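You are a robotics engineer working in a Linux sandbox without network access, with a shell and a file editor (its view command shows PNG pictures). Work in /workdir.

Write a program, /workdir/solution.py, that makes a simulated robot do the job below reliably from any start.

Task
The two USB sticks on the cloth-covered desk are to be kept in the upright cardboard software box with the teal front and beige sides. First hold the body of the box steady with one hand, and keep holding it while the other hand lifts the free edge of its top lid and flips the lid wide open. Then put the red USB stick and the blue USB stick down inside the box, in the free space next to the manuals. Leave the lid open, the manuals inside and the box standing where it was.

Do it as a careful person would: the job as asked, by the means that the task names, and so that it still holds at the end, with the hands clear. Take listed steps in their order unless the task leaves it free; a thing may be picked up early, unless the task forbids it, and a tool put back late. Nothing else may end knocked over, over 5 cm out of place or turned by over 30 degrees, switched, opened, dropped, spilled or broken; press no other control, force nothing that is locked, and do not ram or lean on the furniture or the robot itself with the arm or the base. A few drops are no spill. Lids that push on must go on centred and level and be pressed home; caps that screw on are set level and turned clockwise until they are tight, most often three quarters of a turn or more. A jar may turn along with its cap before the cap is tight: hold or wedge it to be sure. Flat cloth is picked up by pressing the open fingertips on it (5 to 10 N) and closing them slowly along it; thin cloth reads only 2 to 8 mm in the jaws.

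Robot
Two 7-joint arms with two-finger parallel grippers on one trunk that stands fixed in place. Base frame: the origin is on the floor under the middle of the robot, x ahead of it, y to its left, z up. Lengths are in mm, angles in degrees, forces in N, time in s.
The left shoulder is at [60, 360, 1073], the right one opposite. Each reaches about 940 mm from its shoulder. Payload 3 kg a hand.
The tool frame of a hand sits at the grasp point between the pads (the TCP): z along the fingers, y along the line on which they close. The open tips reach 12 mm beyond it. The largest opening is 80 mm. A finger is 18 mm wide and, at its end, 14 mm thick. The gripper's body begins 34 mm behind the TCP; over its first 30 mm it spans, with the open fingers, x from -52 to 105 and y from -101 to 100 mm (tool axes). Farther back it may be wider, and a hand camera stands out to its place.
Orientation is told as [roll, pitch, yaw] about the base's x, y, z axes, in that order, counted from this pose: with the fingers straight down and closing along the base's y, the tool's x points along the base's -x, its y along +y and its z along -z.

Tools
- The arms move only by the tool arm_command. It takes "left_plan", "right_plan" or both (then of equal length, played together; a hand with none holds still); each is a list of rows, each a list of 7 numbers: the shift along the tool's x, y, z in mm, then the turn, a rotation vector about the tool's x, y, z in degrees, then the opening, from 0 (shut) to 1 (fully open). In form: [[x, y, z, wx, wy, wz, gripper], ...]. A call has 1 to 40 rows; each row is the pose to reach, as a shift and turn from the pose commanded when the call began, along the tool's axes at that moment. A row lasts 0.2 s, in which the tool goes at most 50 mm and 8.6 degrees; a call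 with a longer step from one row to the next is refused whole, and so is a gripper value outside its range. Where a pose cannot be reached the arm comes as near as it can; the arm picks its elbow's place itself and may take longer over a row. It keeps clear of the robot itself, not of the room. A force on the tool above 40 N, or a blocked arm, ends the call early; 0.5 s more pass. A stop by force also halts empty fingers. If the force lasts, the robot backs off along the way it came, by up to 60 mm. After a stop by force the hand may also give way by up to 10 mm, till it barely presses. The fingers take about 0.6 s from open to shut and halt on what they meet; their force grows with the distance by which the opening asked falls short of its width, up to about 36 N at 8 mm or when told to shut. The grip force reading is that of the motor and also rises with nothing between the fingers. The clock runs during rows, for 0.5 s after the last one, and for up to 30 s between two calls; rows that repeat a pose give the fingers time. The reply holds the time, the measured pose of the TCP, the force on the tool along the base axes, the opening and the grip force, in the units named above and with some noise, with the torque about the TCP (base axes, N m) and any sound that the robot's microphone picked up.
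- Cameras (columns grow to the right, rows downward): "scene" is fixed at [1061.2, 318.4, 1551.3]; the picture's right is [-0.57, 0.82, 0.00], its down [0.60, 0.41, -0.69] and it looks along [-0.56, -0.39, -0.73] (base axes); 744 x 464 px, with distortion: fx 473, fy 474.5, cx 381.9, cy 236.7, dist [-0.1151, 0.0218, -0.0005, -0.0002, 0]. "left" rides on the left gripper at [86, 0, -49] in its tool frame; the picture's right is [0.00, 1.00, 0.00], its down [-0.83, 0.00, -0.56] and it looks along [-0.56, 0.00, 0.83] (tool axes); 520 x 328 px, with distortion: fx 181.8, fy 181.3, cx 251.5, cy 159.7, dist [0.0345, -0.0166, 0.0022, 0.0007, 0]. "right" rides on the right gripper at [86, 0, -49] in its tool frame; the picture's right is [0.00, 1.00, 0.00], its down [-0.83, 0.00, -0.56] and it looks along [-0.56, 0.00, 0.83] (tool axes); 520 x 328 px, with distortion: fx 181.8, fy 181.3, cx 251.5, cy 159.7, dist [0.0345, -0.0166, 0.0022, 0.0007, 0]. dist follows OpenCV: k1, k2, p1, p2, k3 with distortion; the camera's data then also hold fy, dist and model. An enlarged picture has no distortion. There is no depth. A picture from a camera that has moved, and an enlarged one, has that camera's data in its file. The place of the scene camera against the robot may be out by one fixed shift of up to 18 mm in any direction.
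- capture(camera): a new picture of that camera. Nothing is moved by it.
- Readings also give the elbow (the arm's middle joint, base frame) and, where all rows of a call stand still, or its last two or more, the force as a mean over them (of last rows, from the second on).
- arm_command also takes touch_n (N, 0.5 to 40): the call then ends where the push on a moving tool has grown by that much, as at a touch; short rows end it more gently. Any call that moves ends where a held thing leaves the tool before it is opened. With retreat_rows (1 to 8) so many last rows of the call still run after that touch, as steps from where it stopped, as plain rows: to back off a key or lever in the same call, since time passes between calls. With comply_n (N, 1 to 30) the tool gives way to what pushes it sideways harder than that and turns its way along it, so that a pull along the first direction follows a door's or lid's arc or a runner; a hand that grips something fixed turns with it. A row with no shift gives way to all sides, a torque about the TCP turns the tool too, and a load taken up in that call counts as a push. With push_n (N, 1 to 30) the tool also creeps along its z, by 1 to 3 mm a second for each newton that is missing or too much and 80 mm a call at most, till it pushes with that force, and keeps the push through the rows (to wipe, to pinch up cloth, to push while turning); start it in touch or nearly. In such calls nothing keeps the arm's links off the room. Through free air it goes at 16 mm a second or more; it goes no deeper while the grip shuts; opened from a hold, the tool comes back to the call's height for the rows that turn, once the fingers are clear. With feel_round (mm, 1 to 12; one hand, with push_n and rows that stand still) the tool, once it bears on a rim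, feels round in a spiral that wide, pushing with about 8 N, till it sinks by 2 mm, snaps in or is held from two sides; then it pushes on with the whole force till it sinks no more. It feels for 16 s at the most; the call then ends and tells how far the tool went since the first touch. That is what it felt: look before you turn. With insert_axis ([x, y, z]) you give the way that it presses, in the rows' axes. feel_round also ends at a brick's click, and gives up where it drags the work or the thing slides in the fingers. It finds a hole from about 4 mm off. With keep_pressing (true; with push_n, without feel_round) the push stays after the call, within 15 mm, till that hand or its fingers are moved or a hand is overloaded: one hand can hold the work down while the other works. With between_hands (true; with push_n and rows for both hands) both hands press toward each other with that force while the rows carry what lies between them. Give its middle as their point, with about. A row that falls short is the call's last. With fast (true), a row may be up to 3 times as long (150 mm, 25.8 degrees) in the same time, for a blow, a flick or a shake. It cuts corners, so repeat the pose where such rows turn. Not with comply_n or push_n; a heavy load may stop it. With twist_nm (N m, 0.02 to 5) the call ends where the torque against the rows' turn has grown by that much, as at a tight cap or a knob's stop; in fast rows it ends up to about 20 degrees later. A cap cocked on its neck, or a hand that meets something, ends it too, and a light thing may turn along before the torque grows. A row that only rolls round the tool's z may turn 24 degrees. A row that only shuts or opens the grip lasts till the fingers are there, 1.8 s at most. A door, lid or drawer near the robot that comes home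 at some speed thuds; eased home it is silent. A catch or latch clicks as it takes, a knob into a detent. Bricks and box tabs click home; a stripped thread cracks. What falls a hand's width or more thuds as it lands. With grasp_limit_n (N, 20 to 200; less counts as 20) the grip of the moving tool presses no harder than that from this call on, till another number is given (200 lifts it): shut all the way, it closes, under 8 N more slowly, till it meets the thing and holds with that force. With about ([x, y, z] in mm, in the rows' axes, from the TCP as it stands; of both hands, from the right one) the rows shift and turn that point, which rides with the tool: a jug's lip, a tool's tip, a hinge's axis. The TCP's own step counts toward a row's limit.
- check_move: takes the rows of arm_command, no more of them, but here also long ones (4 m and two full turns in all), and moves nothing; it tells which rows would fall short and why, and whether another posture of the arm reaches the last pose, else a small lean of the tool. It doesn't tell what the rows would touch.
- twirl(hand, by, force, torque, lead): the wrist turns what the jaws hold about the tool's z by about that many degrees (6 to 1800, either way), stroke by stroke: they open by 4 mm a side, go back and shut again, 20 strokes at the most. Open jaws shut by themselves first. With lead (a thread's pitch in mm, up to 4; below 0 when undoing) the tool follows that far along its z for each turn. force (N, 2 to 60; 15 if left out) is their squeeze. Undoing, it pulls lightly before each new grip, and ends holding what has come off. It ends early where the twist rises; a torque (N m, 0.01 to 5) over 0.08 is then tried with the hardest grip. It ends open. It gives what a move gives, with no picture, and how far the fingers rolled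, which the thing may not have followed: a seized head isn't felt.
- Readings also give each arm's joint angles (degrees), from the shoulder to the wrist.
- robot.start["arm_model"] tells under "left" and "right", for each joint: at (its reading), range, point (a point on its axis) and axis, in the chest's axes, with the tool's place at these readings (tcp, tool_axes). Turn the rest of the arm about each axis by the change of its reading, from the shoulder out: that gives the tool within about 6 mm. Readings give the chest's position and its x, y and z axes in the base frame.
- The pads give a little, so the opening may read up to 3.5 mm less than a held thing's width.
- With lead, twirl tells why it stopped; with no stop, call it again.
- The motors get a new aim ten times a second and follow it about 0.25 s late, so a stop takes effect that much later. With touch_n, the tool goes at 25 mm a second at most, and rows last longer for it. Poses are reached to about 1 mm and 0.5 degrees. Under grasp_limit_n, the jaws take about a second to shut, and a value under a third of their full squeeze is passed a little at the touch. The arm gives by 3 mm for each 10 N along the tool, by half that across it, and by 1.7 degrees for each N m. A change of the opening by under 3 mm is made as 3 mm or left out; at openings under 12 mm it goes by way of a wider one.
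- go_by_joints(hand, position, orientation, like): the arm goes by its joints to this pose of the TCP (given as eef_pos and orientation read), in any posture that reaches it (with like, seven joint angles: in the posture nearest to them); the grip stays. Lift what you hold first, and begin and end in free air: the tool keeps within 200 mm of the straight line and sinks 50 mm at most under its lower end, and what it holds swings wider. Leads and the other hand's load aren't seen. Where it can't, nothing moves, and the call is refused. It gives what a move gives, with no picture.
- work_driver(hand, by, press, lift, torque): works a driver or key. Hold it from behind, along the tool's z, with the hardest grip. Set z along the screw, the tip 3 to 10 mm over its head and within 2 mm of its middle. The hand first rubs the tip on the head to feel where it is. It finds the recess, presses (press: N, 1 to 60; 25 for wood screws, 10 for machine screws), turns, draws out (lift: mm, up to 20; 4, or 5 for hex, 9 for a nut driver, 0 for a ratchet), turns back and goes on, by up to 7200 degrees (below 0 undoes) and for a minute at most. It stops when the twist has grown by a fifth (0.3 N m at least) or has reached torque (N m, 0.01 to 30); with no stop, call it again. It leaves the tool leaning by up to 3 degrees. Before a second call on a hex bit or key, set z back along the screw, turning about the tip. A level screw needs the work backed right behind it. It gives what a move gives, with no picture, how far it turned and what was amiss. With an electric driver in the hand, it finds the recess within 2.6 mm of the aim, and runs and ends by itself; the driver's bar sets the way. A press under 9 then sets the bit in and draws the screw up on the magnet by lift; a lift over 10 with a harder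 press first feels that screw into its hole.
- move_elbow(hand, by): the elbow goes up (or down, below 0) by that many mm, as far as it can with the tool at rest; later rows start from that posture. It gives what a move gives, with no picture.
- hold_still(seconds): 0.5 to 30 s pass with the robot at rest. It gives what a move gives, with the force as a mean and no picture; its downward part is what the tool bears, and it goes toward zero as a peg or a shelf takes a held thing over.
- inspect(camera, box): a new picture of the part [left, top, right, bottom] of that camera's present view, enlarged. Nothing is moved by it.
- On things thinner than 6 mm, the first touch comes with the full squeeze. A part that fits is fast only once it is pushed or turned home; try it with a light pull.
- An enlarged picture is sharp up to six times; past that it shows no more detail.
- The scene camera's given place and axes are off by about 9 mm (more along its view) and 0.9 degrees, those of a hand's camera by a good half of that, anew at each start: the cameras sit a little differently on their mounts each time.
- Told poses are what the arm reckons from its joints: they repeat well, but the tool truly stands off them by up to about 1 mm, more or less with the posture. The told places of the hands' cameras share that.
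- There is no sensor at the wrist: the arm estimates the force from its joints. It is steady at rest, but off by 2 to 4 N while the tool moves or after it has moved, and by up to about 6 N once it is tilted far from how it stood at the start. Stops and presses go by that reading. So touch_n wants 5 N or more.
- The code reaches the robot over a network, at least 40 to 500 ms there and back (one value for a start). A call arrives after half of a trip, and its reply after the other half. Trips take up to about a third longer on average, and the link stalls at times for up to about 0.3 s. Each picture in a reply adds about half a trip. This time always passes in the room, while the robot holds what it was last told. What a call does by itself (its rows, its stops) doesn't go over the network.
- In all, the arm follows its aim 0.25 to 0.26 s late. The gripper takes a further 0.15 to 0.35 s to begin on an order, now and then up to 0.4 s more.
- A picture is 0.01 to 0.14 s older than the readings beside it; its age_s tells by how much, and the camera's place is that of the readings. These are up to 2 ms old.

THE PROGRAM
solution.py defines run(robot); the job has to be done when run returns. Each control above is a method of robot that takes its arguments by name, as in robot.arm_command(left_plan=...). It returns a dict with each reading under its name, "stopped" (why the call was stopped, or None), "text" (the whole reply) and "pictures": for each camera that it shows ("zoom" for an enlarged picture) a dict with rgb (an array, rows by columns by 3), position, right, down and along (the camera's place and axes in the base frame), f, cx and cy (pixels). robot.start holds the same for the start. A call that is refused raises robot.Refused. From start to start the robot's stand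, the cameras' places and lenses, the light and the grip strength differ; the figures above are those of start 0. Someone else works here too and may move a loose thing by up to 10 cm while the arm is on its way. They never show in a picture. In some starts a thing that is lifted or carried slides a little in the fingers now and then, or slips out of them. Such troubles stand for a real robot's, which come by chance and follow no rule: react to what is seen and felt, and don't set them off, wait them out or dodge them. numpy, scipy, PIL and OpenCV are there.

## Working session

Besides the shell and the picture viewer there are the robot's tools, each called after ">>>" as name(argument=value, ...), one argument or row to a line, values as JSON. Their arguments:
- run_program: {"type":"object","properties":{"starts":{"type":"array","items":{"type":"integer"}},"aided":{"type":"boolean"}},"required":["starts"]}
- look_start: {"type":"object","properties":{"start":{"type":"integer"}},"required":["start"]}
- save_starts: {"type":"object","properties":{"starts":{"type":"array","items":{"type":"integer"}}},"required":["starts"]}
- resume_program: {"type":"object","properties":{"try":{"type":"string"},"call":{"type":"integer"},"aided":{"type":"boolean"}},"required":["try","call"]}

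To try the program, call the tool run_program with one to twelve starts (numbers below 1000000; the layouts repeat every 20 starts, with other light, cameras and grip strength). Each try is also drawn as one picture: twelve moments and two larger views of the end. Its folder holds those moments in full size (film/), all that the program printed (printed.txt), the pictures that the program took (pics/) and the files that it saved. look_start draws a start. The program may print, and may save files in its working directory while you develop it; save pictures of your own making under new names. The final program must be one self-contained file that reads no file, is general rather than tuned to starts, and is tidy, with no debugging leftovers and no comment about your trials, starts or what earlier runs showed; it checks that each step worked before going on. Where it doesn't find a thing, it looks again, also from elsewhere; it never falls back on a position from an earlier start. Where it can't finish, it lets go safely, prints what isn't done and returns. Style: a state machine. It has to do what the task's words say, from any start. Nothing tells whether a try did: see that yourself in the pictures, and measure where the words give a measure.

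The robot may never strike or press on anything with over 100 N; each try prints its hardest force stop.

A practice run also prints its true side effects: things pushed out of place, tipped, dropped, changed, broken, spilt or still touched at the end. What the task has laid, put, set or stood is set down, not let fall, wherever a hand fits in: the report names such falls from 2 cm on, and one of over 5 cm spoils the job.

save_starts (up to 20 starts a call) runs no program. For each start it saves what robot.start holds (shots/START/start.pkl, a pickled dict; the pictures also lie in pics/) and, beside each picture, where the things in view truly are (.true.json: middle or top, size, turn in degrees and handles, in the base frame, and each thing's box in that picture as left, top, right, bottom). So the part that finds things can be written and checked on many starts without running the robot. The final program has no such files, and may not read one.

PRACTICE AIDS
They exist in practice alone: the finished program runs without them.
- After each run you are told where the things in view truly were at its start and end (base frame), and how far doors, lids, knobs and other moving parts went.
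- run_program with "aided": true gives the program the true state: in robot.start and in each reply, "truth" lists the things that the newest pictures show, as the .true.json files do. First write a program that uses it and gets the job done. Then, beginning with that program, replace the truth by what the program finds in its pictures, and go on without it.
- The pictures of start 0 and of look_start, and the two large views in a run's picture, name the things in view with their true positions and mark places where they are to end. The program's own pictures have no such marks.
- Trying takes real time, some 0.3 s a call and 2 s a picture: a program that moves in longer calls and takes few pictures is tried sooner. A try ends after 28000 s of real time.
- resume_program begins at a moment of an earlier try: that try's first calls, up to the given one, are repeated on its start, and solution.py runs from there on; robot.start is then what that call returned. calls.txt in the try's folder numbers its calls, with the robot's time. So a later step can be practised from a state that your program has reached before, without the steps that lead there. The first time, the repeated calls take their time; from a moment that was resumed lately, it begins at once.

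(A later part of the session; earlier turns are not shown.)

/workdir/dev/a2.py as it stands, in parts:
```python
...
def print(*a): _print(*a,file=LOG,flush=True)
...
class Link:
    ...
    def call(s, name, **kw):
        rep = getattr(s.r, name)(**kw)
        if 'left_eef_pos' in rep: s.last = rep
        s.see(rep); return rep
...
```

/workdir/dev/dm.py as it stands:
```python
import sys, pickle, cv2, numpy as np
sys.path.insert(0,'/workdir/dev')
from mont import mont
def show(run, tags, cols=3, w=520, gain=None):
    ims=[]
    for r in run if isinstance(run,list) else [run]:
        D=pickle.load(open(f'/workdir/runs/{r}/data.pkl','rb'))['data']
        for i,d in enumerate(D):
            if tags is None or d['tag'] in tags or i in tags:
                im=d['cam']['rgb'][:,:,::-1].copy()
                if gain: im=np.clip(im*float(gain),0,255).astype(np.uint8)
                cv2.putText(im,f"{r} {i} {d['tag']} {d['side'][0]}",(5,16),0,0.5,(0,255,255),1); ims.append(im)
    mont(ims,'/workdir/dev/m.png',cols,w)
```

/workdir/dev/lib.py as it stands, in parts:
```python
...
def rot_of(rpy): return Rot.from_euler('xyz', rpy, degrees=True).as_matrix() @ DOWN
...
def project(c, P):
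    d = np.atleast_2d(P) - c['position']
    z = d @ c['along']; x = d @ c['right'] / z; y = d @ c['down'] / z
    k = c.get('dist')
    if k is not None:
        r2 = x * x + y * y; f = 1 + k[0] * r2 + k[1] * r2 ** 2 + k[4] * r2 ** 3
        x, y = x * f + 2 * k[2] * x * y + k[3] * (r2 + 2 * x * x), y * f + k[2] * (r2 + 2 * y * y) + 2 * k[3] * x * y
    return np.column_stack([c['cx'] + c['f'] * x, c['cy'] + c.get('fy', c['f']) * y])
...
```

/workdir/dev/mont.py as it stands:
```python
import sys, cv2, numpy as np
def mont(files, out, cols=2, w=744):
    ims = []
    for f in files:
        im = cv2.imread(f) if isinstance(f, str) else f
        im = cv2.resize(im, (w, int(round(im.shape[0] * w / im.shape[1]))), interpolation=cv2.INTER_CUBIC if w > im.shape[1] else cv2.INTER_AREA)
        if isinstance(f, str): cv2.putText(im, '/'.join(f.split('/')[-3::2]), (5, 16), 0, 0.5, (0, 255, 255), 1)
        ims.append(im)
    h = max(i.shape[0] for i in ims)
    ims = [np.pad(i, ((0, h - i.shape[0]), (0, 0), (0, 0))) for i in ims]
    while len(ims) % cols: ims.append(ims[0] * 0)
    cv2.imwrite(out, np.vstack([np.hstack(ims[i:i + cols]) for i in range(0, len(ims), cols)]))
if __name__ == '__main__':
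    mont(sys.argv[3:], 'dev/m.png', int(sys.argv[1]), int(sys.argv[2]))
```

>>> run_program(
  starts=[0,1,2,4,5,6],
  aided=true,
)

```text
start 0: the program ran to its end; ended at 146 s after 97 calls; force stops 0; side effects: none; picture: runs/009_start0/film.png
truly, at the start (base frame, mm): software box middle [700.0, -239.0, 868.0], turned 180.0 degrees; software box lid middle [700.0, -239.0, 937.0], turned to -0.0 degrees (shut 0.0, open 170.0); usb stick middle [865.0, 0.0, 755.0], turned -90.0 degrees; usb stick middle [625.0, 180.0, 755.0], turned -90.0 degrees; handbook cover middle [711.0, -220.0, 799.0], turned to -0.0 degrees (shut 0.0, open 175.0); handbook middle [710.0, -220.0, 787.0], turned -91.0 degrees; left mouse button middle [710.0, 74.0, 774.0], slid to -0.0 (shut 0.0, open 1.0)
truly, at the end (base frame, mm): software box middle [700.0, -239.0, 868.0], turned 180.0 degrees; software box lid middle [700.0, -296.0, 946.0], turned to 162.9 degrees (shut 0.0, open 170.0); usb stick middle [725.0, -256.0, 831.0], turned 0.0 degrees; usb stick middle [676.0, -258.0, 831.0], turned 0.0 degrees; manual middle [700.0, -239.0, 867.0], turned 179.0 degrees; manual middle [700.0, -222.0, 867.0], turned 179.0 degrees; handbook cover middle [711.0, -220.0, 799.0], turned to -0.0 degrees (shut 0.0, open 175.0); right mouse button middle [713.0, 44.0, 774.0], slid to -0.0 (shut 0.0, open 1.0); left mouse button middle [710.0, 74.0, 774.0], slid to -0.0 (shut 0.0, open 1.0); handbook middle [710.0, -220.0, 787.0], turned -91.0 degrees; computer mouse middle [677.0, 55.0, 770.0], turned -84.0 degrees; mouse mat middle [663.0, 32.0, 751.0], turned -90.0 degrees; course book middle [710.0, -221.0, 762.0], turned -91.0 degrees; mouse cord middle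 [844.0, 108.0, 753.0]; keypad plus key middle [723.0, 248.0, 762.0], slid to -0.0 (shut 0.0, open 2.0); keypad enter key middle [695.0, 247.0, 759.0], slid to -0.0 (shut 0.0, open 2.0)
truly, parts that move: software box lid turns from 0 (shut) to 170 (open) degrees: -0 at the start, -0 to 162.9 on the way, 162.9 at the end; handbook cover turns from 0 (shut) to 175 (open) degrees: -0 at the start, -0 to -0 on the way, -0 at the end; left mouse button slides from 0 (shut) to 1 (open) mm: -0 at the start, -0 to -0 on the way, -0 at the end; right mouse button slides from 0 (shut) to 1 (open) mm: -0 at the start, -0 to -0 on the way, -0 at the end; lid release key slides from 0 (shut) to 2 (open) mm: -0 at the start, -0 to -0 on the way, -0 at the end; course book cover turns from 0 (shut) to 175 (open) degrees: -0 at the start, -0 to -0 on the way, -0 at the end; burn key slides from 0 (shut) to 2 (open) mm: -0 at the start, -0 to -0 on the way, -0 at the end; scroll wheel turns from 0 (shut) to 360 (open) degrees: -0 at the start, -0 to -0 on the way, -0 at the end

start 1: the program ran to its end; ended at 126 s after 97 calls; force stops 1, the hardest at 40 N; side effects: none; picture: runs/009_start1/film.png
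truly, at the start (base frame, mm): software box middle [650.0, -289.0, 868.0], turned 180.0 degrees; software box lid middle [650.0, -289.0, 937.0], turned to -0.0 degrees (shut 0.0, open 170.0); usb stick middle [815.0, -50.0, 755.0], turned -90.0 degrees; usb stick middle [575.0, 130.0, 755.0], turned -90.0 degrees
truly, at the end (base frame, mm): software box middle [650.0, -289.0, 868.0], turned 180.0 degrees; software box lid middle [650.0, -346.0, 945.0], turned to 164.2 degrees (shut 0.0, open 170.0); usb stick middle [693.0, -306.0, 829.0], turned 0.0 degrees; usb stick middle [637.0, -306.0, 813.0], turned -140.0 degrees; manual middle [650.0, -289.0, 867.0], turned 180.0 degrees; manual middle [650.0, -273.0, 867.0], turned 180.0 degrees; handbook cover middle [661.0, -270.0, 799.0], turned to -0.0 degrees (shut 0.0, open 175.0); right mouse button middle [663.0, -6.0, 774.0], slid to -0.0 (shut 0.0, open 1.0); left mouse button middle [660.0, 24.0, 774.0], slid to -0.0 (shut 0.0, open 1.0); handbook middle [660.0, -270.0, 787.0], turned -91.0 degrees; computer mouse middle [627.0, 5.0, 770.0], turned -84.0 degrees; mouse mat middle [613.0, -18.0, 751.0], turned -90.0 degrees; course book middle [660.0, -271.0, 762.0], turned -91.0 degrees; mouse cord middle [794.0, 58.0, 753.0]; keypad plus key middle [673.0, 198.0, 762.0], slid to -0.0 (shut 0.0, open 2.0); keypad enter key middle [645.0, 197.0, 759.0], slid to -0.0 (shut 0.0, open 2.0)
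truly, parts that move: software box lid turns from 0 (shut) to 170 (open) degrees: -0 at the start, -0 to 164.2 on the way, 164.2 at the end; handbook cover turns from 0 (shut) to 175 (open) degrees: -0 at the start, -0 to -0 on the way, -0 at the end; course book cover turns from 0 (shut) to 175 (open) degrees: -0 at the start, -0 to -0 on the way, -0 at the end; right mouse button slides from 0 (shut) to 1 (open) mm: -0 at the start, -0 to -0 on the way, -0 at the end; left mouse button slides from 0 (shut) to 1 (open) mm: -0 at the start, -0 to -0 on the way, -0 at the end; lid release key slides from 0 (shut) to 2 (open) mm: -0 at the start, -0 to -0 on the way, -0 at the end; burn key slides from 0 (shut) to 2 (open) mm: -0 at the start, -0 to -0 on the way, -0 at the end; burner lid turns from 0 (shut) to 95 (open) degrees: -0 at the start, -0 to -0 on the way, -0 at the end

start 2: the program ran to its end; ended at 118 s after 97 calls; force stops 0; side effects: none; picture: runs/009_start2/film.png
truly, at the start (base frame, mm): software box middle [650.0, -239.0, 868.0], turned 180.0 degrees; software box lid middle [650.0, -239.0, 937.0], turned to -0.0 degrees (shut 0.0, open 170.0); usb stick middle [815.0, 0.0, 755.0], turned -90.0 degrees; usb stick middle [575.0, 180.0, 755.0], turned -90.0 degrees
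truly, at the end (base frame, mm): software box middle [650.0, -239.0, 868.0], turned 180.0 degrees; software box lid middle [650.0, -296.0, 945.0], turned to 164.0 degrees (shut 0.0, open 170.0); usb stick middle [675.0, -256.0, 831.0], turned 0.0 degrees; usb stick middle [607.0, -256.0, 829.0], turned 0.0 degrees; manual middle [650.0, -239.0, 867.0], turned 180.0 degrees; manual middle [650.0, -223.0, 867.0], turned 180.0 degrees; handbook cover middle [661.0, -220.0, 799.0], turned to -0.0 degrees (shut 0.0, open 175.0); right mouse button middle [663.0, 44.0, 774.0], slid to -0.0 (shut 0.0, open 1.0); left mouse button middle [660.0, 74.0, 774.0], slid to -0.0 (shut 0.0, open 1.0); handbook middle [660.0, -220.0, 787.0], turned -91.0 degrees; computer mouse middle [627.0, 55.0, 770.0], turned -84.0 degrees; mouse mat middle [613.0, 32.0, 751.0], turned -90.0 degrees; course book middle [660.0, -221.0, 762.0], turned -91.0 degrees; mouse cord middle [794.0, 109.0, 753.0]; keypad plus key middle [673.0, 248.0, 762.0], slid to -0.0 (shut 0.0, open 2.0); keypad enter key middle [645.0, 247.0, 759.0], slid to -0.0 (shut 0.0, open 2.0)
truly, parts that move: software box lid turns from 0 (shut) to 170 (open) degrees: -0 at the start, -0 to 164 on the way, 164 at the end; handbook cover turns from 0 (shut) to 175 (open) degrees: -0 at the start, -0 to -0 on the way, -0 at the end; right mouse button slides from 0 (shut) to 1 (open) mm: -0 at the start, -0 to -0 on the way, -0 at the end; left mouse button slides from 0 (shut) to 1 (open) mm: -0 at the start, -0 to -0 on the way, -0 at the end; lid release key slides from 0 (shut) to 2 (open) mm: -0 at the start, -0 to -0 on the way, -0 at the end; burn key slides from 0 (shut) to 2 (open) mm: -0 at the start, -0 to -0 on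 the way, -0 at the end; course book cover turns from 0 (shut) to 175 (open) degrees: -0 at the start, -0 to -0 on the way, -0 at the end; scroll wheel turns from 0 (shut) to 360 (open) degrees: -0 at the start, -0 to -0 on the way, -0 at the end

start 4: the program ran to its end; ended at 125 s after 97 calls; force stops 1, the hardest at 40 N; side effects: none; picture: runs/009_start4/film.png
truly, at the start (base frame, mm): software box middle [650.0, -289.0, 868.0], turned 180.0 degrees; software box lid middle [650.0, -289.0, 937.0], turned to -0.0 degrees (shut 0.0, open 170.0); usb stick middle [815.0, -50.0, 755.0], turned -90.0 degrees; usb stick middle [575.0, 130.0, 755.0], turned -90.0 degrees
truly, at the end (base frame, mm): software box middle [650.0, -290.0, 868.0], turned 180.0 degrees; software box lid middle [649.0, -346.0, 946.0], turned to 162.0 degrees (shut 0.0, open 170.0); usb stick middle [676.0, -306.0, 831.0], turned 0.0 degrees; usb stick middle [626.0, -307.0, 831.0], turned 0.0 degrees; manual middle [650.0, -289.0, 867.0], turned 180.0 degrees; manual middle [650.0, -273.0, 867.0], turned 180.0 degrees; handbook cover middle [661.0, -270.0, 799.0], turned to -0.0 degrees (shut 0.0, open 175.0); right mouse button middle [663.0, -6.0, 774.0], slid to -0.0 (shut 0.0, open 1.0); left mouse button middle [660.0, 24.0, 774.0], slid to -0.0 (shut 0.0, open 1.0); handbook middle [660.0, -270.0, 787.0], turned -91.0 degrees; computer mouse middle [627.0, 5.0, 770.0], turned -84.0 degrees; course book cover middle [660.0, -271.0, 775.0], turned to -0.0 degrees (shut 0.0, open 175.0); mouse mat middle [613.0, -18.0, 751.0], turned -90.0 degrees; course book middle [660.0, -271.0, 762.0], turned -91.0 degrees; mouse cord middle [794.0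, 59.0, 753.0]; keypad plus key middle [673.0, 198.0, 762.0], slid to -0.0 (shut 0.0, open 2.0)
truly, parts that move: software box lid turns from 0 (shut) to 170 (open) degrees: -0 at the start, -0 to 162 on the way, 162 at the end; handbook cover turns from 0 (shut) to 175 (open) degrees: -0 at the start, -0 to -0 on the way, -0 at the end; course book cover turns from 0 (shut) to 175 (open) degrees: -0 at the start, -0 to -0 on the way, -0 at the end; right mouse button slides from 0 (shut) to 1 (open) mm: -0 at the start, -0 to -0 on the way, -0 at the end; left mouse button slides from 0 (shut) to 1 (open) mm: -0 at the start, -0 to -0 on the way, -0 at the end; lid release key slides from 0 (shut) to 2 (open) mm: -0 at the start, -0 to -0 on the way, -0 at the end; burn key slides from 0 (shut) to 2 (open) mm: -0 at the start, -0 to -0 on the way, -0 at the end; scroll wheel turns from 0 (shut) to 360 (open) degrees: -0 at the start, -0 to -0 on the way, -0 at the end

start 5: the program ran to its end; ended at 126 s after 97 calls; force stops 0; side effects: none; picture: runs/009_start5/film.png
truly, at the start (base frame, mm): software box middle [650.0, -239.0, 868.0], turned 180.0 degrees; software box lid middle [650.0, -239.0, 937.0], turned to -0.0 degrees (shut 0.0, open 170.0); usb stick middle [815.0, 0.0, 755.0], turned -90.0 degrees; usb stick middle [575.0, 180.0, 755.0], turned -90.0 degrees; monitor screen middle [1017.0, 250.0, 1033.0], turned to -0.0 degrees (shut -6.0, open 15.0); left mouse button middle [660.0, 74.0, 774.0], slid to -0.0 (shut 0.0, open 1.0); keypad star key middle [710.0, 250.0, 765.0], slid to -0.0 (shut 0.0, open 2.0); keypad minus key middle [692.0, 249.0, 764.0], slid to -0.0 (shut 0.0, open 2.0); macro four key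 middle [726.0, 251.0, 767.0], slid to -0.0 (shut 0.0, open 2.0); keypad plus key middle [673.0, 248.0, 762.0], slid to -0.0 (shut 0.0, open 2.0); right mouse button middle [663.0, 44.0, 774.0], slid to -0.0 (shut 0.0, open 1.0); keypad slash key middle [709.0, 269.0, 765.0], slid to -0.0 (shut 0.0, open 2.0); keypad nine key middle [691.0, 268.0, 764.0], slid to -0.0 (shut 0.0, open 2.0); keypad enter key middle [645.0, 247.0, 759.0], slid to -0.0 (shut 0.0, open 2.0); macro three key middle [725.0, 270.0, 767.0], slid to -0.0 (shut 0.0, open 2.0); keypad six key middle [672.0, 267.0, 762.0], slid to -0.0 (shut 0.0, open 2.0)
truly, at the end (base frame, mm): software box middle [650.0, -239.0, 868.0], turned -180.0 degrees; software box lid middle [650.0, -296.0, 946.0], turned to 162.9 degrees (shut 0.0, open 170.0); usb stick middle [675.0, -255.0, 831.0], turned 0.0 degrees; usb stick middle [625.0, -256.0, 831.0], turned 0.0 degrees; manual middle [650.0, -240.0, 867.0], turned -180.0 degrees; manual middle [650.0, -223.0, 867.0], turned -180.0 degrees; handbook cover middle [661.0, -220.0, 799.0], turned to -0.0 degrees (shut 0.0, open 175.0); right mouse button middle [663.0, 44.0, 774.0], slid to -0.0 (shut 0.0, open 1.0); left mouse button middle [660.0, 74.0, 774.0], slid to -0.0 (shut 0.0, open 1.0); handbook middle [660.0, -220.0, 787.0], turned -91.0 degrees; computer mouse middle [627.0, 55.0, 770.0], turned -84.0 degrees; mouse mat middle [613.0, 32.0, 751.0], turned -90.0 degrees; course book middle [660.0, -221.0, 762.0], turned -91.0 degrees; mouse cord middle [794.0, 109.0, 753.0]; keypad plus key middle [673.0, 248.0, 762.0], slid to -0.0 (shut 0.0, open 2.0); keypad enter key middle [645.0, 247.0, 759.0], slid to -0.0 (shut 0.0, open 2.0)
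truly, parts that move: software box lid turns from 0 (shut) to 170 (open) degrees: -0 at the start, -0 to 162.9 on the way, 162.9 at the end; monitor screen turns from -6 (shut) to 15 (open) degrees: -0 at the start, -0 to -0 on the way, -0 at the end; left mouse button slides from 0 (shut) to 1 (open) mm: -0 at the start, -0 to -0 on the way, -0 at the end; keypad star key slides from 0 (shut) to 2 (open) mm: -0 at the start, -0 to -0 on the way, -0 at the end; keypad minus key slides from 0 (shut) to 2 (open) mm: -0 at the start, -0 to -0 on the way, -0 at the end; macro four key slides from 0 (shut) to 2 (open) mm: -0 at the start, -0 to -0 on the way, -0 at the end; keypad plus key slides from 0 (shut) to 2 (open) mm: -0 at the start, -0 to -0 on the way, -0 at the end; right mouse button slides from 0 (shut) to 1 (open) mm: -0 at the start, -0 to -0 on the way, -0 at the end

start 6: the program ran to its end; ended at 159 s after 97 calls; force stops 1, the hardest at 40 N; side effects: none; picture: runs/009_start6/film.png
truly, at the start (base frame, mm): software box middle [700.0, -239.0, 868.0], turned 180.0 degrees; software box lid middle [700.0, -239.0, 937.0], turned to -0.0 degrees (shut 0.0, open 170.0); usb stick middle [865.0, 0.0, 755.0], turned -90.0 degrees; usb stick middle [625.0, 180.0, 755.0], turned -90.0 degrees
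truly, at the end (base frame, mm): software box middle [700.0, -239.0, 868.0], turned 180.0 degrees; software box lid middle [700.0, -296.0, 946.0], turned to 163.3 degrees (shut 0.0, open 170.0); usb stick middle [725.0, -256.0, 831.0], turned 0.0 degrees; usb stick middle [675.0, -257.0, 831.0], turned 0.0 degrees; manual middle [700.0, -239.0, 867.0], turned 180.0 degrees; manual middle [700.0, -223.0, 867.0], turned 180.0 degrees; handbook cover middle [711.0, -220.0, 799.0], turned to -0.0 degrees (shut 0.0, open 175.0); right mouse button middle [713.0, 44.0, 774.0], slid to -0.0 (shut 0.0, open 1.0); left mouse button middle [710.0, 74.0, 774.0], slid to -0.0 (shut 0.0, open 1.0); handbook middle [710.0, -220.0, 787.0], turned -91.0 degrees; computer mouse middle [677.0, 55.0, 770.0], turned -84.0 degrees; mouse mat middle [663.0, 32.0, 751.0], turned -90.0 degrees; course book middle [710.0, -221.0, 762.0], turned -91.0 degrees; mouse cord middle [844.0, 109.0, 753.0]; keypad plus key middle [723.0, 248.0, 762.0], slid to -0.0 (shut 0.0, open 2.0); keypad enter key middle [695.0, 247.0, 759.0], slid to -0.0 (shut 0.0, open 2.0)
truly, parts that move: software box lid turns from 0 (shut) to 170 (open) degrees: -0 at the start, -0 to 163.3 on the way, 163.3 at the end; handbook cover turns from 0 (shut) to 175 (open) degrees: -0 at the start, -0 to -0 on the way, -0 at the end; right mouse button slides from 0 (shut) to 1 (open) mm: -0 at the start, -0 to -0 on the way, -0 at the end; left mouse button slides from 0 (shut) to 1 (open) mm: -0 at the start, -0 to -0 on the way, -0 at the end; lid release key slides from 0 (shut) to 2 (open) mm: -0 at the start, -0 to -0 on the way, -0 at the end; burn key slides from 0 (shut) to 2 (open) mm: -0 at the start, -0 to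 -0 on the way, -0 at the end; course book cover turns from 0 (shut) to 175 (open) degrees: -0 at the start, -0 to -0 on the way, -0 at the end; burner lid turns from 0 (shut) to 95 (open) degrees: -0 at the start, -0 to -0 on the way, -0 at the end
```

```bash
cd /workdir; for s in 1 4 6; do echo == $s; grep -B2 -A2 "40 N\|above\|too" runs/009_start$s/log.txt | cut -c1-330 | head -8; done; grep -h "in hand" runs/009_start*/log.txt | awk '{printf "%s | ", $0} NR%5==0{print ""}' | sed 's/ *in hand//g'; grep -c STOP runs/009_start*/log.txt
```

```text
== 1
go t=32.1 right [ 645.2 -294.4  966.8] err [ 0.2 -0.2 -0.7] [-4.9, 0.2, -180.0] F [1.0, 1.3, 0.0] open 80.0 0.0 q [50.3, 19.7, -47.6, 116.4, 24.6, 52.1, -191.2]  
go t=33.4 right [ 645.  -295.   937.7] err [ 0.  -0.8  0.2] [-4.9, 0.2, -180.0] F [-0.3, -0.1, -0.3] open 80.0 0.2 q [48.1, 22.4, -45.0, 117.4, 27.5, 49.1, -193.3]  
touch t=36.1 right [ 644.8 -301.4  938.1] err [-0.2  2.8  0.6] [-4.9, 0.2, -180.0] F [0.2, 1.9, -1.0] open 80.0 0.1 q [49.0, 22.8, -46.6, 117.4, 28.4, 49.4, -194.4] STOP stopped in row 10 (right hand): the force on the tool changed by as much as was asked; the commanded pose now lies on the row's line, as far along as the tool g
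    t=36.1 left [ 600.3 -289.2  862. ] err [-0.2 -0.2  0. ] [-108.3, 89.7, 71.6] F [-1.9, 0.0, 0.2] open 57.2 18.0 q [70.9, 71.8, -19.4, 59.1, -93.9, 59.2, -45.1] STOP stopped in row 10 (right hand): the force on the tool changed by as much as was asked; the commanded pose now lies on the row's line, as far along as the tool got
radius 56.79641089466048
      CHANGE 41.5 software box lid [650.0, -290.0, 937.0] -> {'centre': [650.0, -297.0, 955.0], 'now': 38.6}
--
go t=63.0 left [773.9 -50.5 835.6] err [-0.1 -0.5  0.6] [0.1, 32.1, -179.9] F [0.4, 0.9, 0.3] open 51.6 0.0 q [23.8, 58.5, 9.8, 71.1, -49.1, 29.9, -114.1]  
== 4
go t=30.5 right [ 644.9 -294.4  967.9] err [-0.1 -0.2 -0.6] [-4.9, 0.1, -179.9] F [0.2, -1.6, -1.5] open 80.0 0.1 q [51.0, 19.9, -48.4, 116.2, 25.1, 52.6, -191.5]  
go t=31.7 right [ 645.3 -293.7  938.9] err [0.3 0.5 0.4] [-5.0, 0.1, -179.9] F [0.8, -2.5, 0.3] open 80.0 0.0 q [48.9, 22.7, -45.7, 117.1, 28.0, 49.6, -193.5]  
touch t=34.4 right [ 644.3 -301.8  938.7] err [-0.7  2.4  0.2] [-5.0, 0.1, -180.0] F [-0.1, -0.5, -0.6] open 80.0 0.0 q [48.1, 22.4, -45.7, 117.4, 27.8, 49.5, -194.1] STOP stopped in row 10 (right hand): the force on the tool changed by as much as was asked; the commanded pose now lies on the row's line, as far along as the tool
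    t=34.4 left [ 600.4 -290.   861.6] err [-0.1 -1.  -0.4] [-71.4, 89.5, 108.3] F [-3.3, -4.6, -0.6] open 57.0 18.4 q [70.7, 71.8, -19.1, 59.0, -94.1, 59.0, -45.4] STOP stopped in row 10 (right hand): the force on the tool changed by as much as was asked; the commanded pose now lies on the row's line, as far along as the tool g
radius 56.39641089466045
      CHANGE 39.9 software box lid [650.0, -291.0, 938.0] -> {'centre': [650.0, -297.0, 956.0], 'now': 39.1}
--
go t=62.1 left [774.  -50.4 835.2] err [ 0.  -0.4  0.2] [0.1, 32.0, -179.8] F [-2.2, -2.1, 1.2] open 40.0 0.0 q [23.4, 58.6, 10.3, 70.9, -49.5, 30.2, -114.0]  
== 6
go t=40.9 right [ 694.8 -244.8  967.6] err [-0.2 -0.6  0.1] [-4.9, 0.1, -180.0] F [-0.1, -1.2, -0.5] open 79.7 0.0 q [48.5, 30.0, -45.1, 102.8, 30.6, 58.2, -189.4]  
go t=42.4 right [ 694.7 -244.2  937.6] err [-0.3 -0.   0.1] [-4.9, 0.1, 180.0] F [-1.3, -1.4, -0.7] open 79.7 0.0 q [47.0, 32.2, -42.8, 103.8, 32.3, 55.2, -190.6]  
touch t=45.2 right [ 695.  -250.6  937.7] err [0.  3.6 0.2] [-4.9, 0.1, 180.0] F [-1.1, 0.0, 0.2] open 79.9 0.4 q [46.4, 32.0, -42.7, 104.0, 32.1, 55.1, -191.1] STOP stopped in row 10 (right hand): the force on the tool changed by as much as was asked; the commanded pose now lies on the row's line, as far along as the tool got 
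    t=45.2 left [ 650.  -239.5  862.1] err [-0.5 -0.5  0.1] [-96.2, 89.6, 83.7] F [0.6, -0.6, 0.8] open 57.1 19.1 q [68.8, 69.4, -24.1, 64.9, -96.9, 53.6, -39.5] STOP stopped in row 10 (right hand): the force on the tool changed by as much as was asked; the commanded pose now lies on the row's line, as far along as the tool got 
radius 57.596410894660465
      CHANGE 51.2 software box lid [700.0, -240.0, 937.0] -> {'centre': [700.0, -247.0, 957.0], 'now': 42.0}
--
go t=78.3 left [823.5  -1.6 835.6] err [-0.5 -1.6  0.6] [0.0, 32.1, -180.0] F [-1.2, 0.0, 0.9] open 46.8 0.1 q [18.1, 63.3, 12.4, 63.5, -46.7, 30.7, -123.0]  
 [ 7.8 -1.2 17.1] -90.0 90 | [ 8.5 -0.8 17. ] -90.0 90 | [ 8.4 -0.4 16.7] -90.0 90 | [ 6.7  0.3 16. ] 0.0 0 | [ 7.6  0.6 16.2] 0.0 0 | 
 [10.   0.3 15.9] -90.0 90 | [10.6  0.5 15.7] -90.0 90 | [10.4 -0.5 15.8] -90.0 90 | [ 8.6  0.4 15.3] 0.0 0 | [ 8.5  0.4 15.3] 0.0 0 | 
 [ 8.   0.2 17.2] -90.0 90 | [ 8.1  0.6 16.6] -90.0 90 | [ 8.6 -0.  17.2] -90.0 90 | [ 8.3 -0.3 16.6] 0.0 0 | [ 7.8  0.4 16.8] 0.0 0 | 
 [10.1  0.2 15.5] -90.0 90 | [10.   0.6 15.4] -90.0 90 | [10.  -0.1 15.4] -90.0 90 | [10.3 -0.3 16. ] 0.0 0 | [ 9.8 -0.  15.9] 0.0 0 | 
 [ 8.3 -0.4 17.2] -90.0 90 | [ 8.4 -0.5 17.1] -90.0 90 | [ 8.9  0.7 17.5] -90.0 90 | [ 8.6  0.2 17.8] 0.0 0 | [ 8.6  0.1 17.3] 0.0 0 | 
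 [10.6 -0.6 15.9] -90.0 90 | [10.2 -0.4 16. ] -90.0 90 | [11.6  0.4 16.3] -90.0 90 | [10.7  0.2 15.7] 0.0 0 | [10.9 -0.3 16.1] 0.0 0 | 
 [ 8.  -0.5 16.8] -90.0 90 | [ 8.  -1.  17.1] -90.0 90 | [ 7.3  0.  17.9] -90.0 86 | [ 6.1  1.  17.5] 0.0 4 | [ 5.9  1.5 17.2] 0.0 5 | 
 [10.2 -0.1 15.6] -90.0 90 | [10.5 -1.  15.3] -90.0 90 | [10.1 -0.4 15.4] -90.0 90 | [ 9.6  1.  15.1] 0.0 0 | [ 9.4  1.1 14.4] 0.0 0 | 
 [ 8.5  0.8 16. ] -90.0 90 | [ 8.6  0.7 15.3] -90.0 90 | [ 8.7  0.7 16.4] -90.0 90 | [ 7.   0.3 16.3] -1.0 0 | [ 6.5 -0.4 18. ] 0.0 0 | 
 [10.9 -0.1 15.8] -90.0 90 | [10.6 -0.1 14.8] -90.0 90 | [11.   0.9 14.5] -90.0 90 | [ 9.8  0.2 15.4] 0.0 0 | [ 9.9  0.6 15.3] 0.0 0 | 
 [ 8.2 -0.5 17.4] -90.0 90 | [ 8.8  0.8 16.8] -90.0 90 | [ 8.2  0.5 17.8] -90.0 90 | [ 8.9 -0.7 17.3] 0.0 0 | [ 8.9 -0.7 18.6] 0.0 0 | 
 [10.3 -0.1 15.8] -90.0 90 | [10.7  0.1 16. ] -90.0 90 | [10.1  0.2 15.9] -90.0 90 | [10.8 -0.1 15.5] 0.0 0 | [11.2  0.4 16.2] 0.0 0 | 
runs/009_start0/log.txt:4
runs/009_start1/log.txt:4
runs/009_start2/log.txt:4
runs/009_start4/log.txt:4
runs/009_start5/log.txt:2
runs/009_start6/log.txt:4
```

```bash
cd /workdir; for s in 0 1 2 4 5 6; do echo == $s; grep STOP runs/009_start$s/log.txt | grep -v "^touch\|^   " | sed -E 's/ q \[[^]]*\]//' | cut -c1-260; done; grep -v "CHANGE\|in hand" runs/009_start1/log.txt | sed -E 's/ q \[[^]]*\]//' | cut -c1-150 | sed -n 28,48p
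```

```text
== 0
go t=78.0 left [849.2  -0.3 765.3] err [ 0.2 -0.3  4.3] [0.0, 32.1, -180.0] F [-1.2, -0.1, 0.1] open 40.1 0.1 STOP stopped in row 3 (left hand): the force on the tool changed by as much as was asked; the commanded pose now lies on the row's line, as far along 
go t=120.0 left [609.1 180.3 765.1] err [0.1 0.3 4.1] [0.2, 25.0, -179.8] F [-2.0, -0.3, 1.0] open 40.1 0.1 STOP stopped in row 3 (left hand): the force on the tool changed by as much as was asked; the commanded pose now lies on the row's line, as far along as
== 1
go t=66.2 left [799.  -49.8 765.2] err [0.  0.2 4.2] [0.1, 32.0, -179.9] F [0.4, 0.9, 0.7] open 41.6 0.1 STOP stopped in row 3 (left hand): the force on the tool passed its limit at 40 N (the readings are from after the stop); the commanded pose is now the mea
go t=103.8 left [559.2 130.1 764.8] err [0.2 0.1 3.8] [0.0, 25.1, -180.0] F [0.4, -0.9, 1.3] open 40.0 0.0 STOP stopped in row 3 (left hand): the force on the tool changed by as much as was asked; the commanded pose now lies on the row's line, as far along as 
== 2
go t=63.8 left [798.8  -0.7 765.2] err [-0.2 -0.7  4.2] [0.1, 31.9, -179.9] F [-2.0, 1.0, 4.4] open 40.1 0.1 STOP stopped in row 3 (left hand): the force on the tool changed by as much as was asked; the commanded pose now lies on the row's line, as far along a
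go t=97.0 left [558.6 179.4 764.9] err [-0.4 -0.6  3.9] [0.0, 25.0, -179.9] F [-0.5, 0.4, 4.2] open 40.1 0.0 STOP stopped in row 3 (left hand): the force on the tool changed by as much as was asked; the commanded pose now lies on the row's line, as far along a
== 4
go t=65.1 left [799.3 -50.5 765. ] err [ 0.3 -0.5  4. ] [0.0, 31.9, -179.8] F [-0.9, -1.4, 0.0] open 40.0 0.1 STOP stopped in row 3 (left hand): the force on the tool passed its limit at 40 N (the readings are from after the stop); the commanded pose is now th
go t=101.8 left [559.  129.9 764.9] err [ 0.  -0.1  3.9] [-0.1, 25.0, 179.9] F [-0.1, -1.2, 0.3] open 40.2 0.0 STOP stopped in row 3 (left hand): the force on the tool changed by as much as was asked; the commanded pose now lies on the row's line, as far along
== 5
go t=66.4 left [798.5  -0.5 763.9] err [-0.5 -0.5  2.9] [-0.1, 31.9, -180.0] F [-1.0, -0.8, 1.7] open 41.4 0.1 STOP stopped in row 3 (left hand): the force on the tool changed by as much as was asked; the commanded pose now lies on the row's line, as far along
go t=103.3 left [558.4 179.8 764.6] err [-0.6 -0.2  3.6] [-0.1, 25.1, 179.7] F [-1.2, -1.2, 2.4] open 40.0 0.0 STOP stopped in row 3 (left hand): the force on the tool changed by as much as was asked; the commanded pose now lies on the row's line, as far along
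== 6
go t=82.9 left [848.8  -0.5 765.3] err [-0.2 -0.5  4.3] [0.0, 32.1, 180.0] F [0.3, -0.5, 2.9] open 39.8 0.0 STOP stopped in row 3 (left hand): the force on the tool passed its limit at 40 N (the readings are from after the stop); the commanded pose is now the 
go t=127.8 left [608.9 180.  765. ] err [-0.1  0.   4. ] [0.0, 24.9, 180.0] F [0.7, 0.7, 2.2] open 40.0 0.2 STOP stopped in row 3 (left hand): the force on the tool changed by as much as was asked; the commanded pose now lies on the row's line, as far along as
go t=63.0 left [773.9 -50.5 835.6] err [-0.1 -0.5  0.6] [0.1, 32.1, -179.9] F [0.4, 0.9, 0.3] open 51.6 0.0  
go t=64.2 left [798.7 -49.5 785.5] err [-0.3  0.5  0.5] [0.1, 32.0, -179.8] F [-0.2, 1.1, 0.1] open 41.6 0.1  
go t=66.2 left [799.  -49.8 765.2] err [0.  0.2 4.2] [0.1, 32.0, -179.9] F [0.4, 0.9, 0.7] open 41.6 0.1 STOP stopped in row 3 (left hand): the force 
grip t=68.2 left [799.1 -49.8 765.3] err [0.1 0.  0.1] [0.0, 32.0, -179.9] F [0.6, 0.9, 0.2] open 18.0 38.6  
go t=69.7 left [779.3 -49.4 824.8] err [ 0.3  0.4 -0.4] [0.0, 32.0, -179.9] F [0.1, -0.1, -0.5] open 18.0 38.5  
go t=71.3 left [704.6 -69.  917. ] err [-0.4  0.   0. ] [0.1, 32.0, -179.9] F [0.1, 0.3, -0.1] open 18.0 39.1  
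swing t=75.1 left [ 675.3 -119.3 1006.8] err [ 0.3 -0.3 -0.2] [-0.2, -58.0, -89.7] F [0.6, 1.7, -0.4] open 18.0 39.1  
go t=77.2 left [ 674.7 -295.9 1006.6] err [-0.3  0.1 -0.4] [-0.3, -57.9, -89.8] F [0.7, 0.9, -0.1] open 18.0 39.1  
go t=78.2 left [ 674.7 -295.8  997.2] err [-0.3  0.2  0.2] [-0.2, -58.0, -89.7] F [0.5, 0.6, 0.8] open 18.0 39.3  
go t=80.7 left [ 675.  -295.7  950.8] err [ 0.   0.3 -0.2] [-0.2, -58.0, -89.8] F [0.5, 0.4, 0.8] open 18.0 39.2  
release t=83.2 left [ 675.  -295.7  950.7] err [ 0.   0.3 -0.3] [-0.2, -57.9, -89.8] F [0.6, 0.4, 1.0] open 40.0 0.1  thud
go t=86.3 left [ 650.5  -29.6 1055.9] err [ 0.5 -0.6 -1.1] [-0.2, -57.9, -89.7] F [0.8, -0.1, -0.1] open 40.0 0.1  
go t=88.4 right [ 590.5 -306.1 1066.1] err [ 0.5 -0.1 -0.9] [0.0, -0.2, 180.0] F [-1.1, -1.2, -0.1] open 80.0 0.0  
go t=91.0 right [ 590.8 -569.1 1135.7] err [ 0.8 -0.1 -1.3] [-0.2, -0.2, -179.9] F [-0.6, 1.2, 0.3] open 80.0 0.1  
swing t=95.0 left [519.8 129.5 969.8] err [ 0.8 -0.5 -0.2] [0.0, 25.1, -180.0] F [0.7, 0.9, 0.2] open 40.0 0.0  
go t=96.2 left [519.1 179.9 969.6] err [ 0.1 -0.1 -0.4] [0.1, 25.1, 180.0] F [1.0, 0.2, -0.5] open 40.0 0.1  
go t=97.6 left [468.7 130.  969.6] err [-0.3  0.  -0.4] [-0.1, 25.2, -180.0] F [0.6, 0.8, 0.2] open 40.0 0.0  
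go t=98.9 left [519.   79.8 969.8] err [ 0.  -0.2 -0.2] [-0.1, 25.0, 180.0] F [-0.4, 1.8, 0.6] open 40.0 0.1  
go t=100.5 left [534.1 129.9 834.8] err [ 0.1 -0.1 -0.2] [0.1, 25.2, -179.9] F [0.3, 0.5, 1.3] open 40.0 0.0  
go t=101.8 left [558.6 129.8 784.7] err [-0.4 -0.2 -0.3] [0.0, 25.0, 180.0] F [0.0, 1.4, -0.3] open 40.0 0.0  
go t=103.8 left [559.2 130.1 764.8] err [0.2 0.1 3.8] [0.0, 25.1, -180.0] F [0.4, -0.9, 1.3] open 40.0 0.0 STOP stopped in row 3 (left hand): the forc
```

```bash
cd /workdir; python3 -c "
import sys; sys.path.insert(0,'dev')
from dm import show
show(['009_start0','009_start1','009_start5'],['fingers','fingers20'],4,500)
"
```

```text
(no output)
```

View /workdir/dev/m.png

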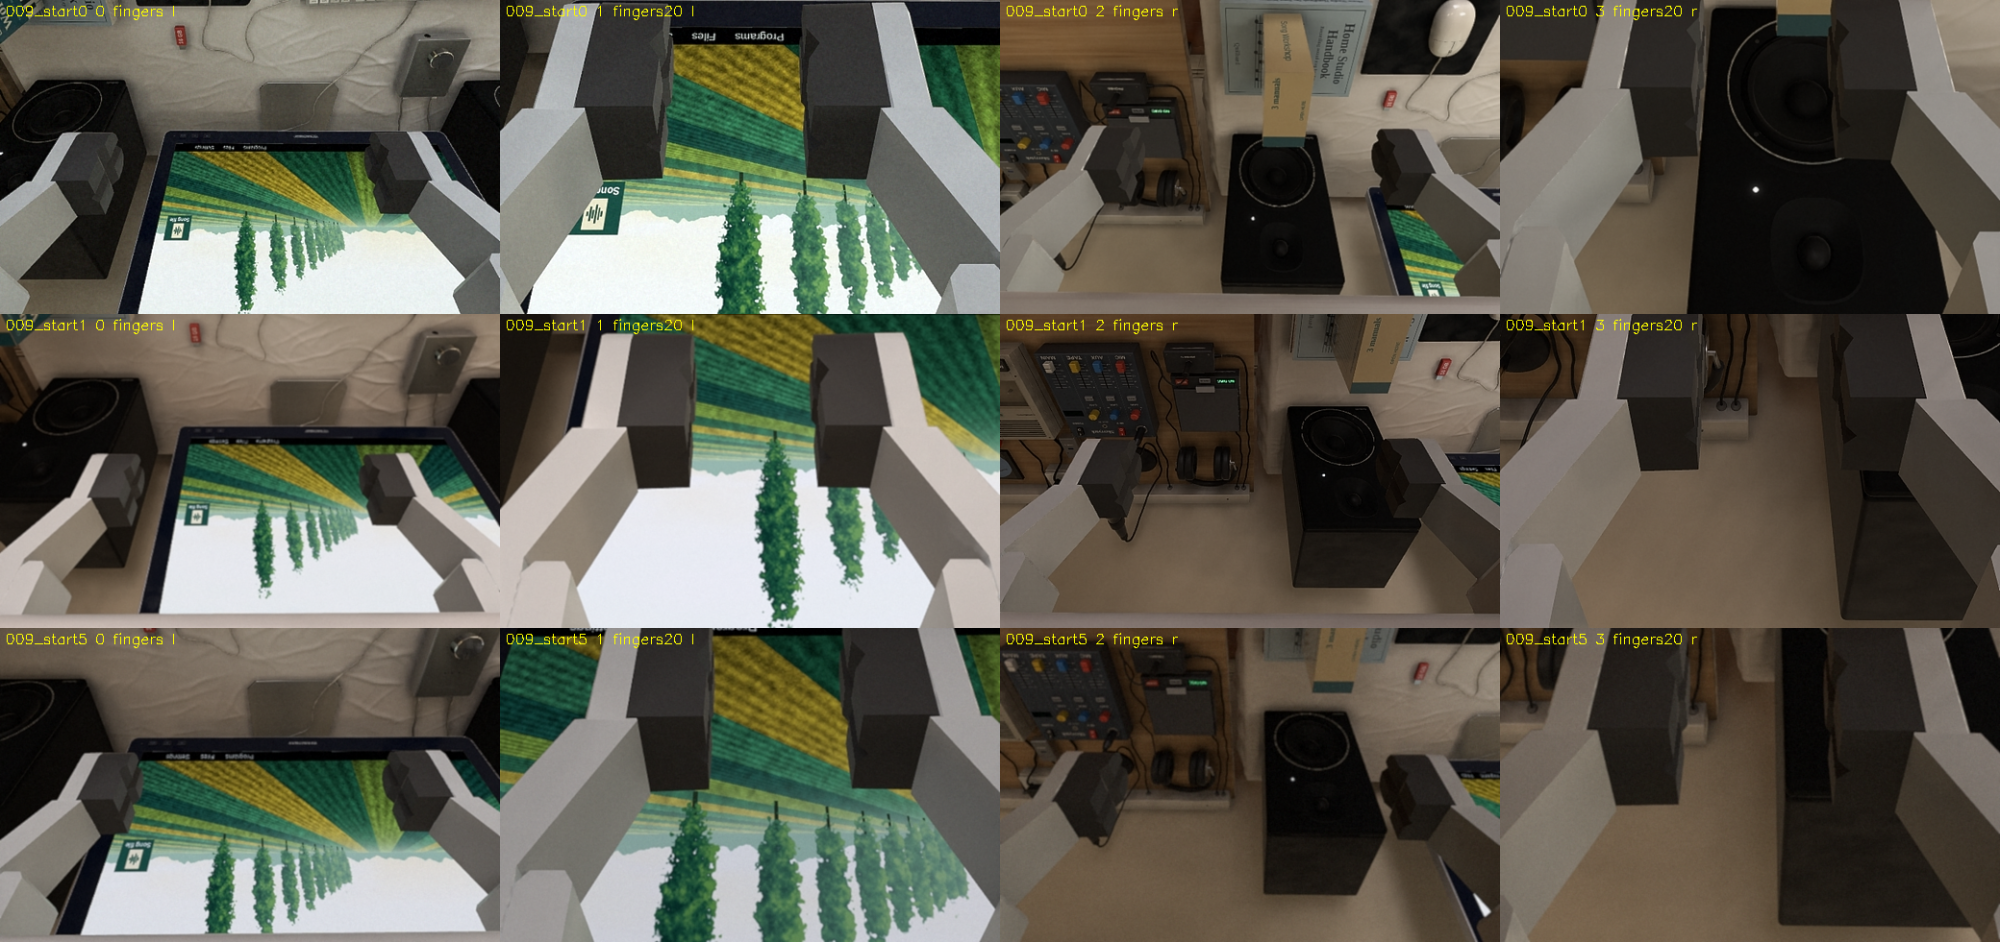

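```bash
cd /workdir; cat > dev/d.py <<'E'
import sys, pickle, cv2, numpy as np, json, glob
sys.path.insert(0,'/workdir/dev')
from mont import mont
np.set_printoptions(precision=1, suppress=True, linewidth=200)
def load(r): return pickle.load(open(f'/workdir/runs/{r}/data.pkl','rb'))
def get(D,tag,side=None): return [d for d in D['data'] if d['tag']==tag and side in (None,d['side'])]
RUNS=['009_start%d'%i for i in (0,1,2,4,5,6)]
E
python3 - <<'E'
import sys; sys.path.insert(0,'/workdir/dev')
from d import *
D=load('009_start1')
a=get(D,'fingers','left')[0]; b=get(D,'fingers20','left')[0]
for d in (a,b): print({k:v for k,v in d['cam'].items() if k!='rgb'}, d['read']['left_opening'], d['read']['left_eef_pos'], d['read']['left_orientation'])
def grid(im,s=3):
    im=cv2.resize(im[:,:,::-1],None,fx=s,fy=s,interpolation=cv2.INTER_CUBIC)
    for x in range(0,520,20):
        cv2.line(im,(x*s+1,0),(x*s+1,8),(0,0,255),1); cv2.putText(im,str(x),(x*s-10,20),0,.4,(0,0,255))
    return im
cv2.imwrite('/workdir/dev/m.png',np.vstack([grid(a['cam']['rgb'])[300:800],grid(b['cam']['rgb'])[:700]]))
E
```

```text
{'position': array([ 496.9,   57.3, 1281.3]), 'right': array([-0.,  1.,  0.]), 'down': array([0.8, 0. , 0.6]), 'along': array([ 0.6,  0. , -0.8]), 'f': 318.3, 'cx': 259.5, 'cy': 38.0, 'age_s': 0.03} 80.0 [583.4, 57.8, 1232.7] [0.0, 0.0, 0.0]
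{'position': array([ 496.9,   57.2, 1281.3]), 'right': array([-0.,  1.,  0.]), 'down': array([0.8, 0. , 0.6]), 'along': array([ 0.6,  0. , -0.8]), 'f': 681.3, 'cx': 258.5, 'cy': -210.4, 'age_s': 0.039} 19.6 [583.3, 57.8, 1232.7] [0.0, 0.0, 0.0]
```

View /workdir/dev/m.png

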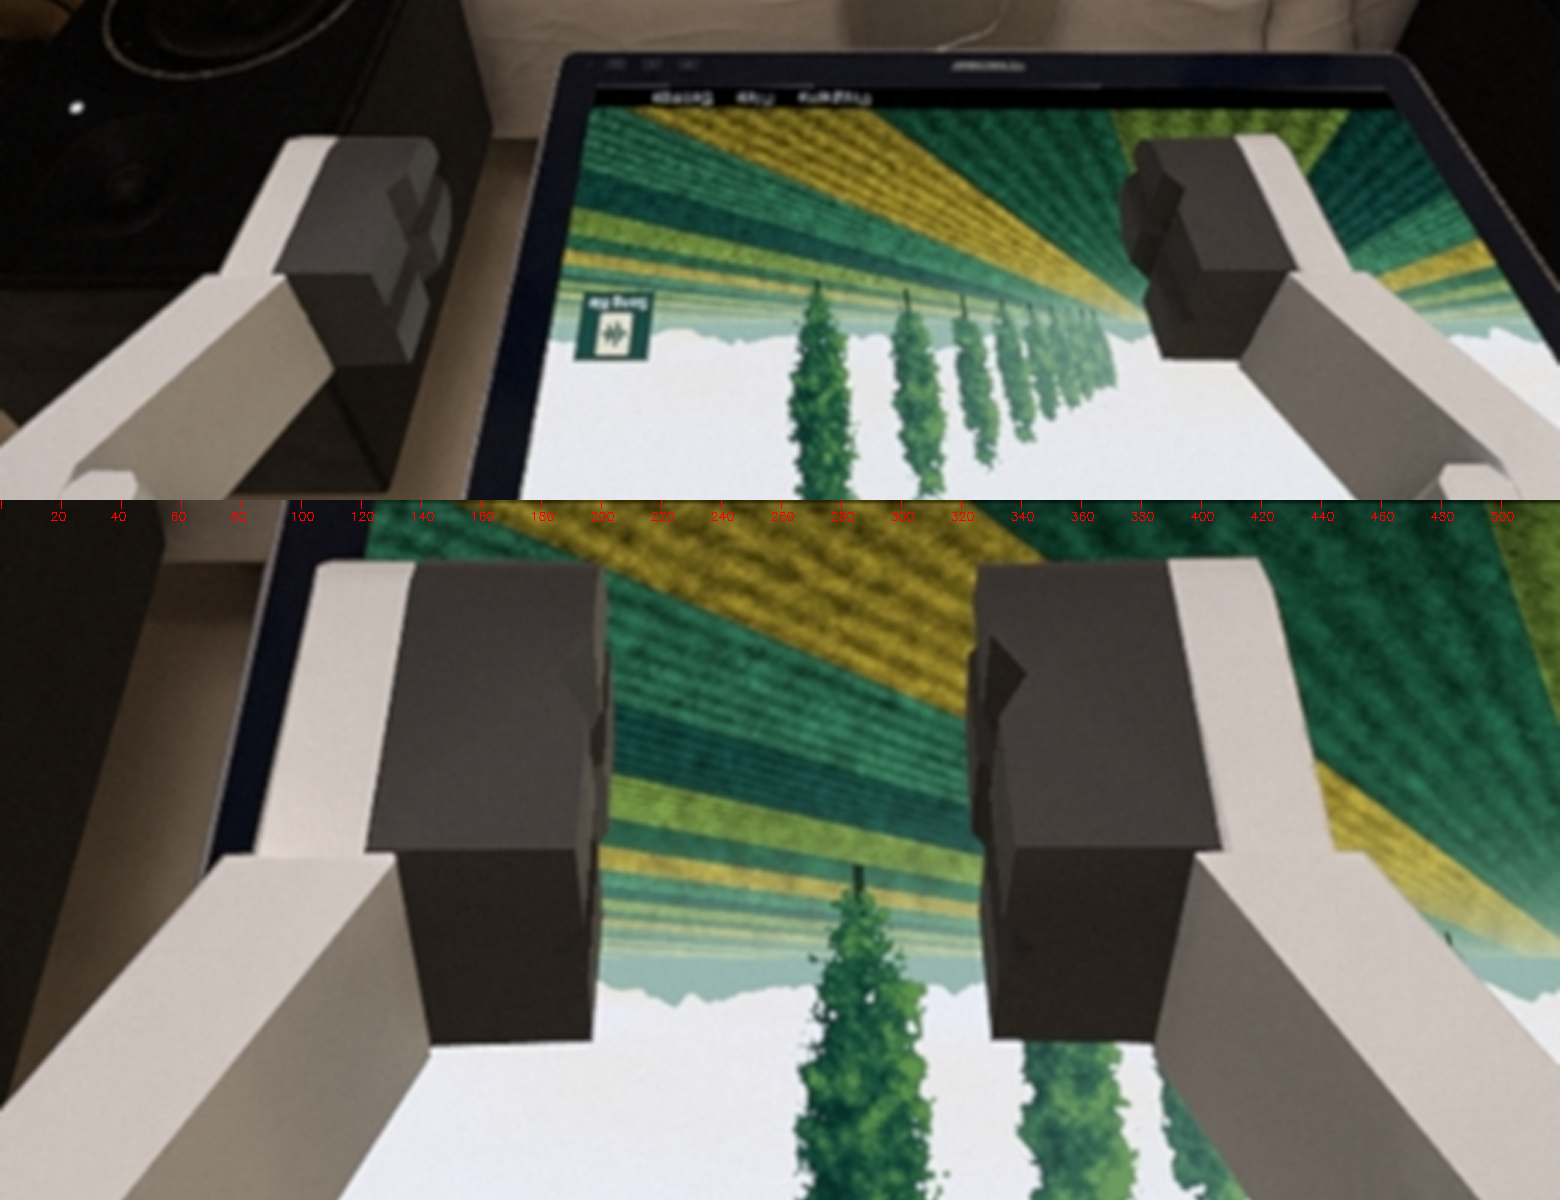

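```bash
cd /workdir; python3 - <<'E'
import sys; sys.path.insert(0,'/workdir/dev')
from d import *
from lib import *
from scipy.optimize import least_squares
D=load('009_start1')
a=get(D,'fingers','left')[0]; b=get(D,'fingers20','left')[0]
o1=(np.array([[(336,137),(272,274),(286,275),(334,369)],[(1236,136),(1299,270),(1290,272),(1240,362)]])+[0,300]-1)/3
o2=(np.array([[(415,563),(367,852),(395,853),(431,1048)],[(1169,560),(1223,851),(1196,852),(1155,1045)]])-[0,500]-1)/3
def res(v):
    P=v[:12].reshape(4,3); t=v[12:15]; w=v[15:]; r=[]
    for d,o in ((a,o1),(b,o2)):
        p=np.array(d['read']['left_eef_pos']); R=rot_of(d['read']['left_orientation']); c=dict(d['cam'])
        Q=R@Rot.from_rotvec(np.radians(w)).as_matrix()@R.T
        c['position']=c['position']+R@t
        for k in ('right','down','along'): c[k]=Q@c[k]
        for i,s in enumerate((-1,1)):
            X=(P+[0,d['read']['left_opening']/2,0])*[1,s,1]
            r+=list((project(c,p+X@R.T)-o[i]).ravel())
    return np.r_[r,t/100,w/1,(P[0,0]-9)*10,(P[0,2]-12)*10]
s=least_squares(res,np.r_[9,10,12,9,10,-8,9,9,-8,-9,9,-8,np.zeros(6)])
print(s.x[:12].reshape(4,3),s.x[12:],res(s.x))
E
```

```text
[[ 9.   9.6 12. ]
 [ 9.4  9.4 -3.8]
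 [ 9.8  8.1 -4.1]
 [-7.8  8.2 -3.9]] [11.2 -0.3 -6.3 -0.1 -0.   0.1] [-0.2  0.9  0.4  0.5 -0.4  0.4 -0.2 -0.7 -0.2  0.3  0.4  0.7 -0.4  0.3 -0.3  0.6  0.  -0.4  0.  -0.  -0.1  0.1  0.3 -0.1  0.  -0.2  0.  -0.6 -0.1 -0.4  0.3  0.1  0.1 -0.  -0.1 -0.1 -0.   0.1 -0.
  0. ]
```

```bash
cd /workdir; python3 -c "
import sys; sys.path.insert(0,'dev')
from dm import show
show(['009_start%d'%i for i in (0,1,2,4,5,6)],['box_side','box_near','box_top','open','open_side'],5,380)
"
```

```text
(no output)
```

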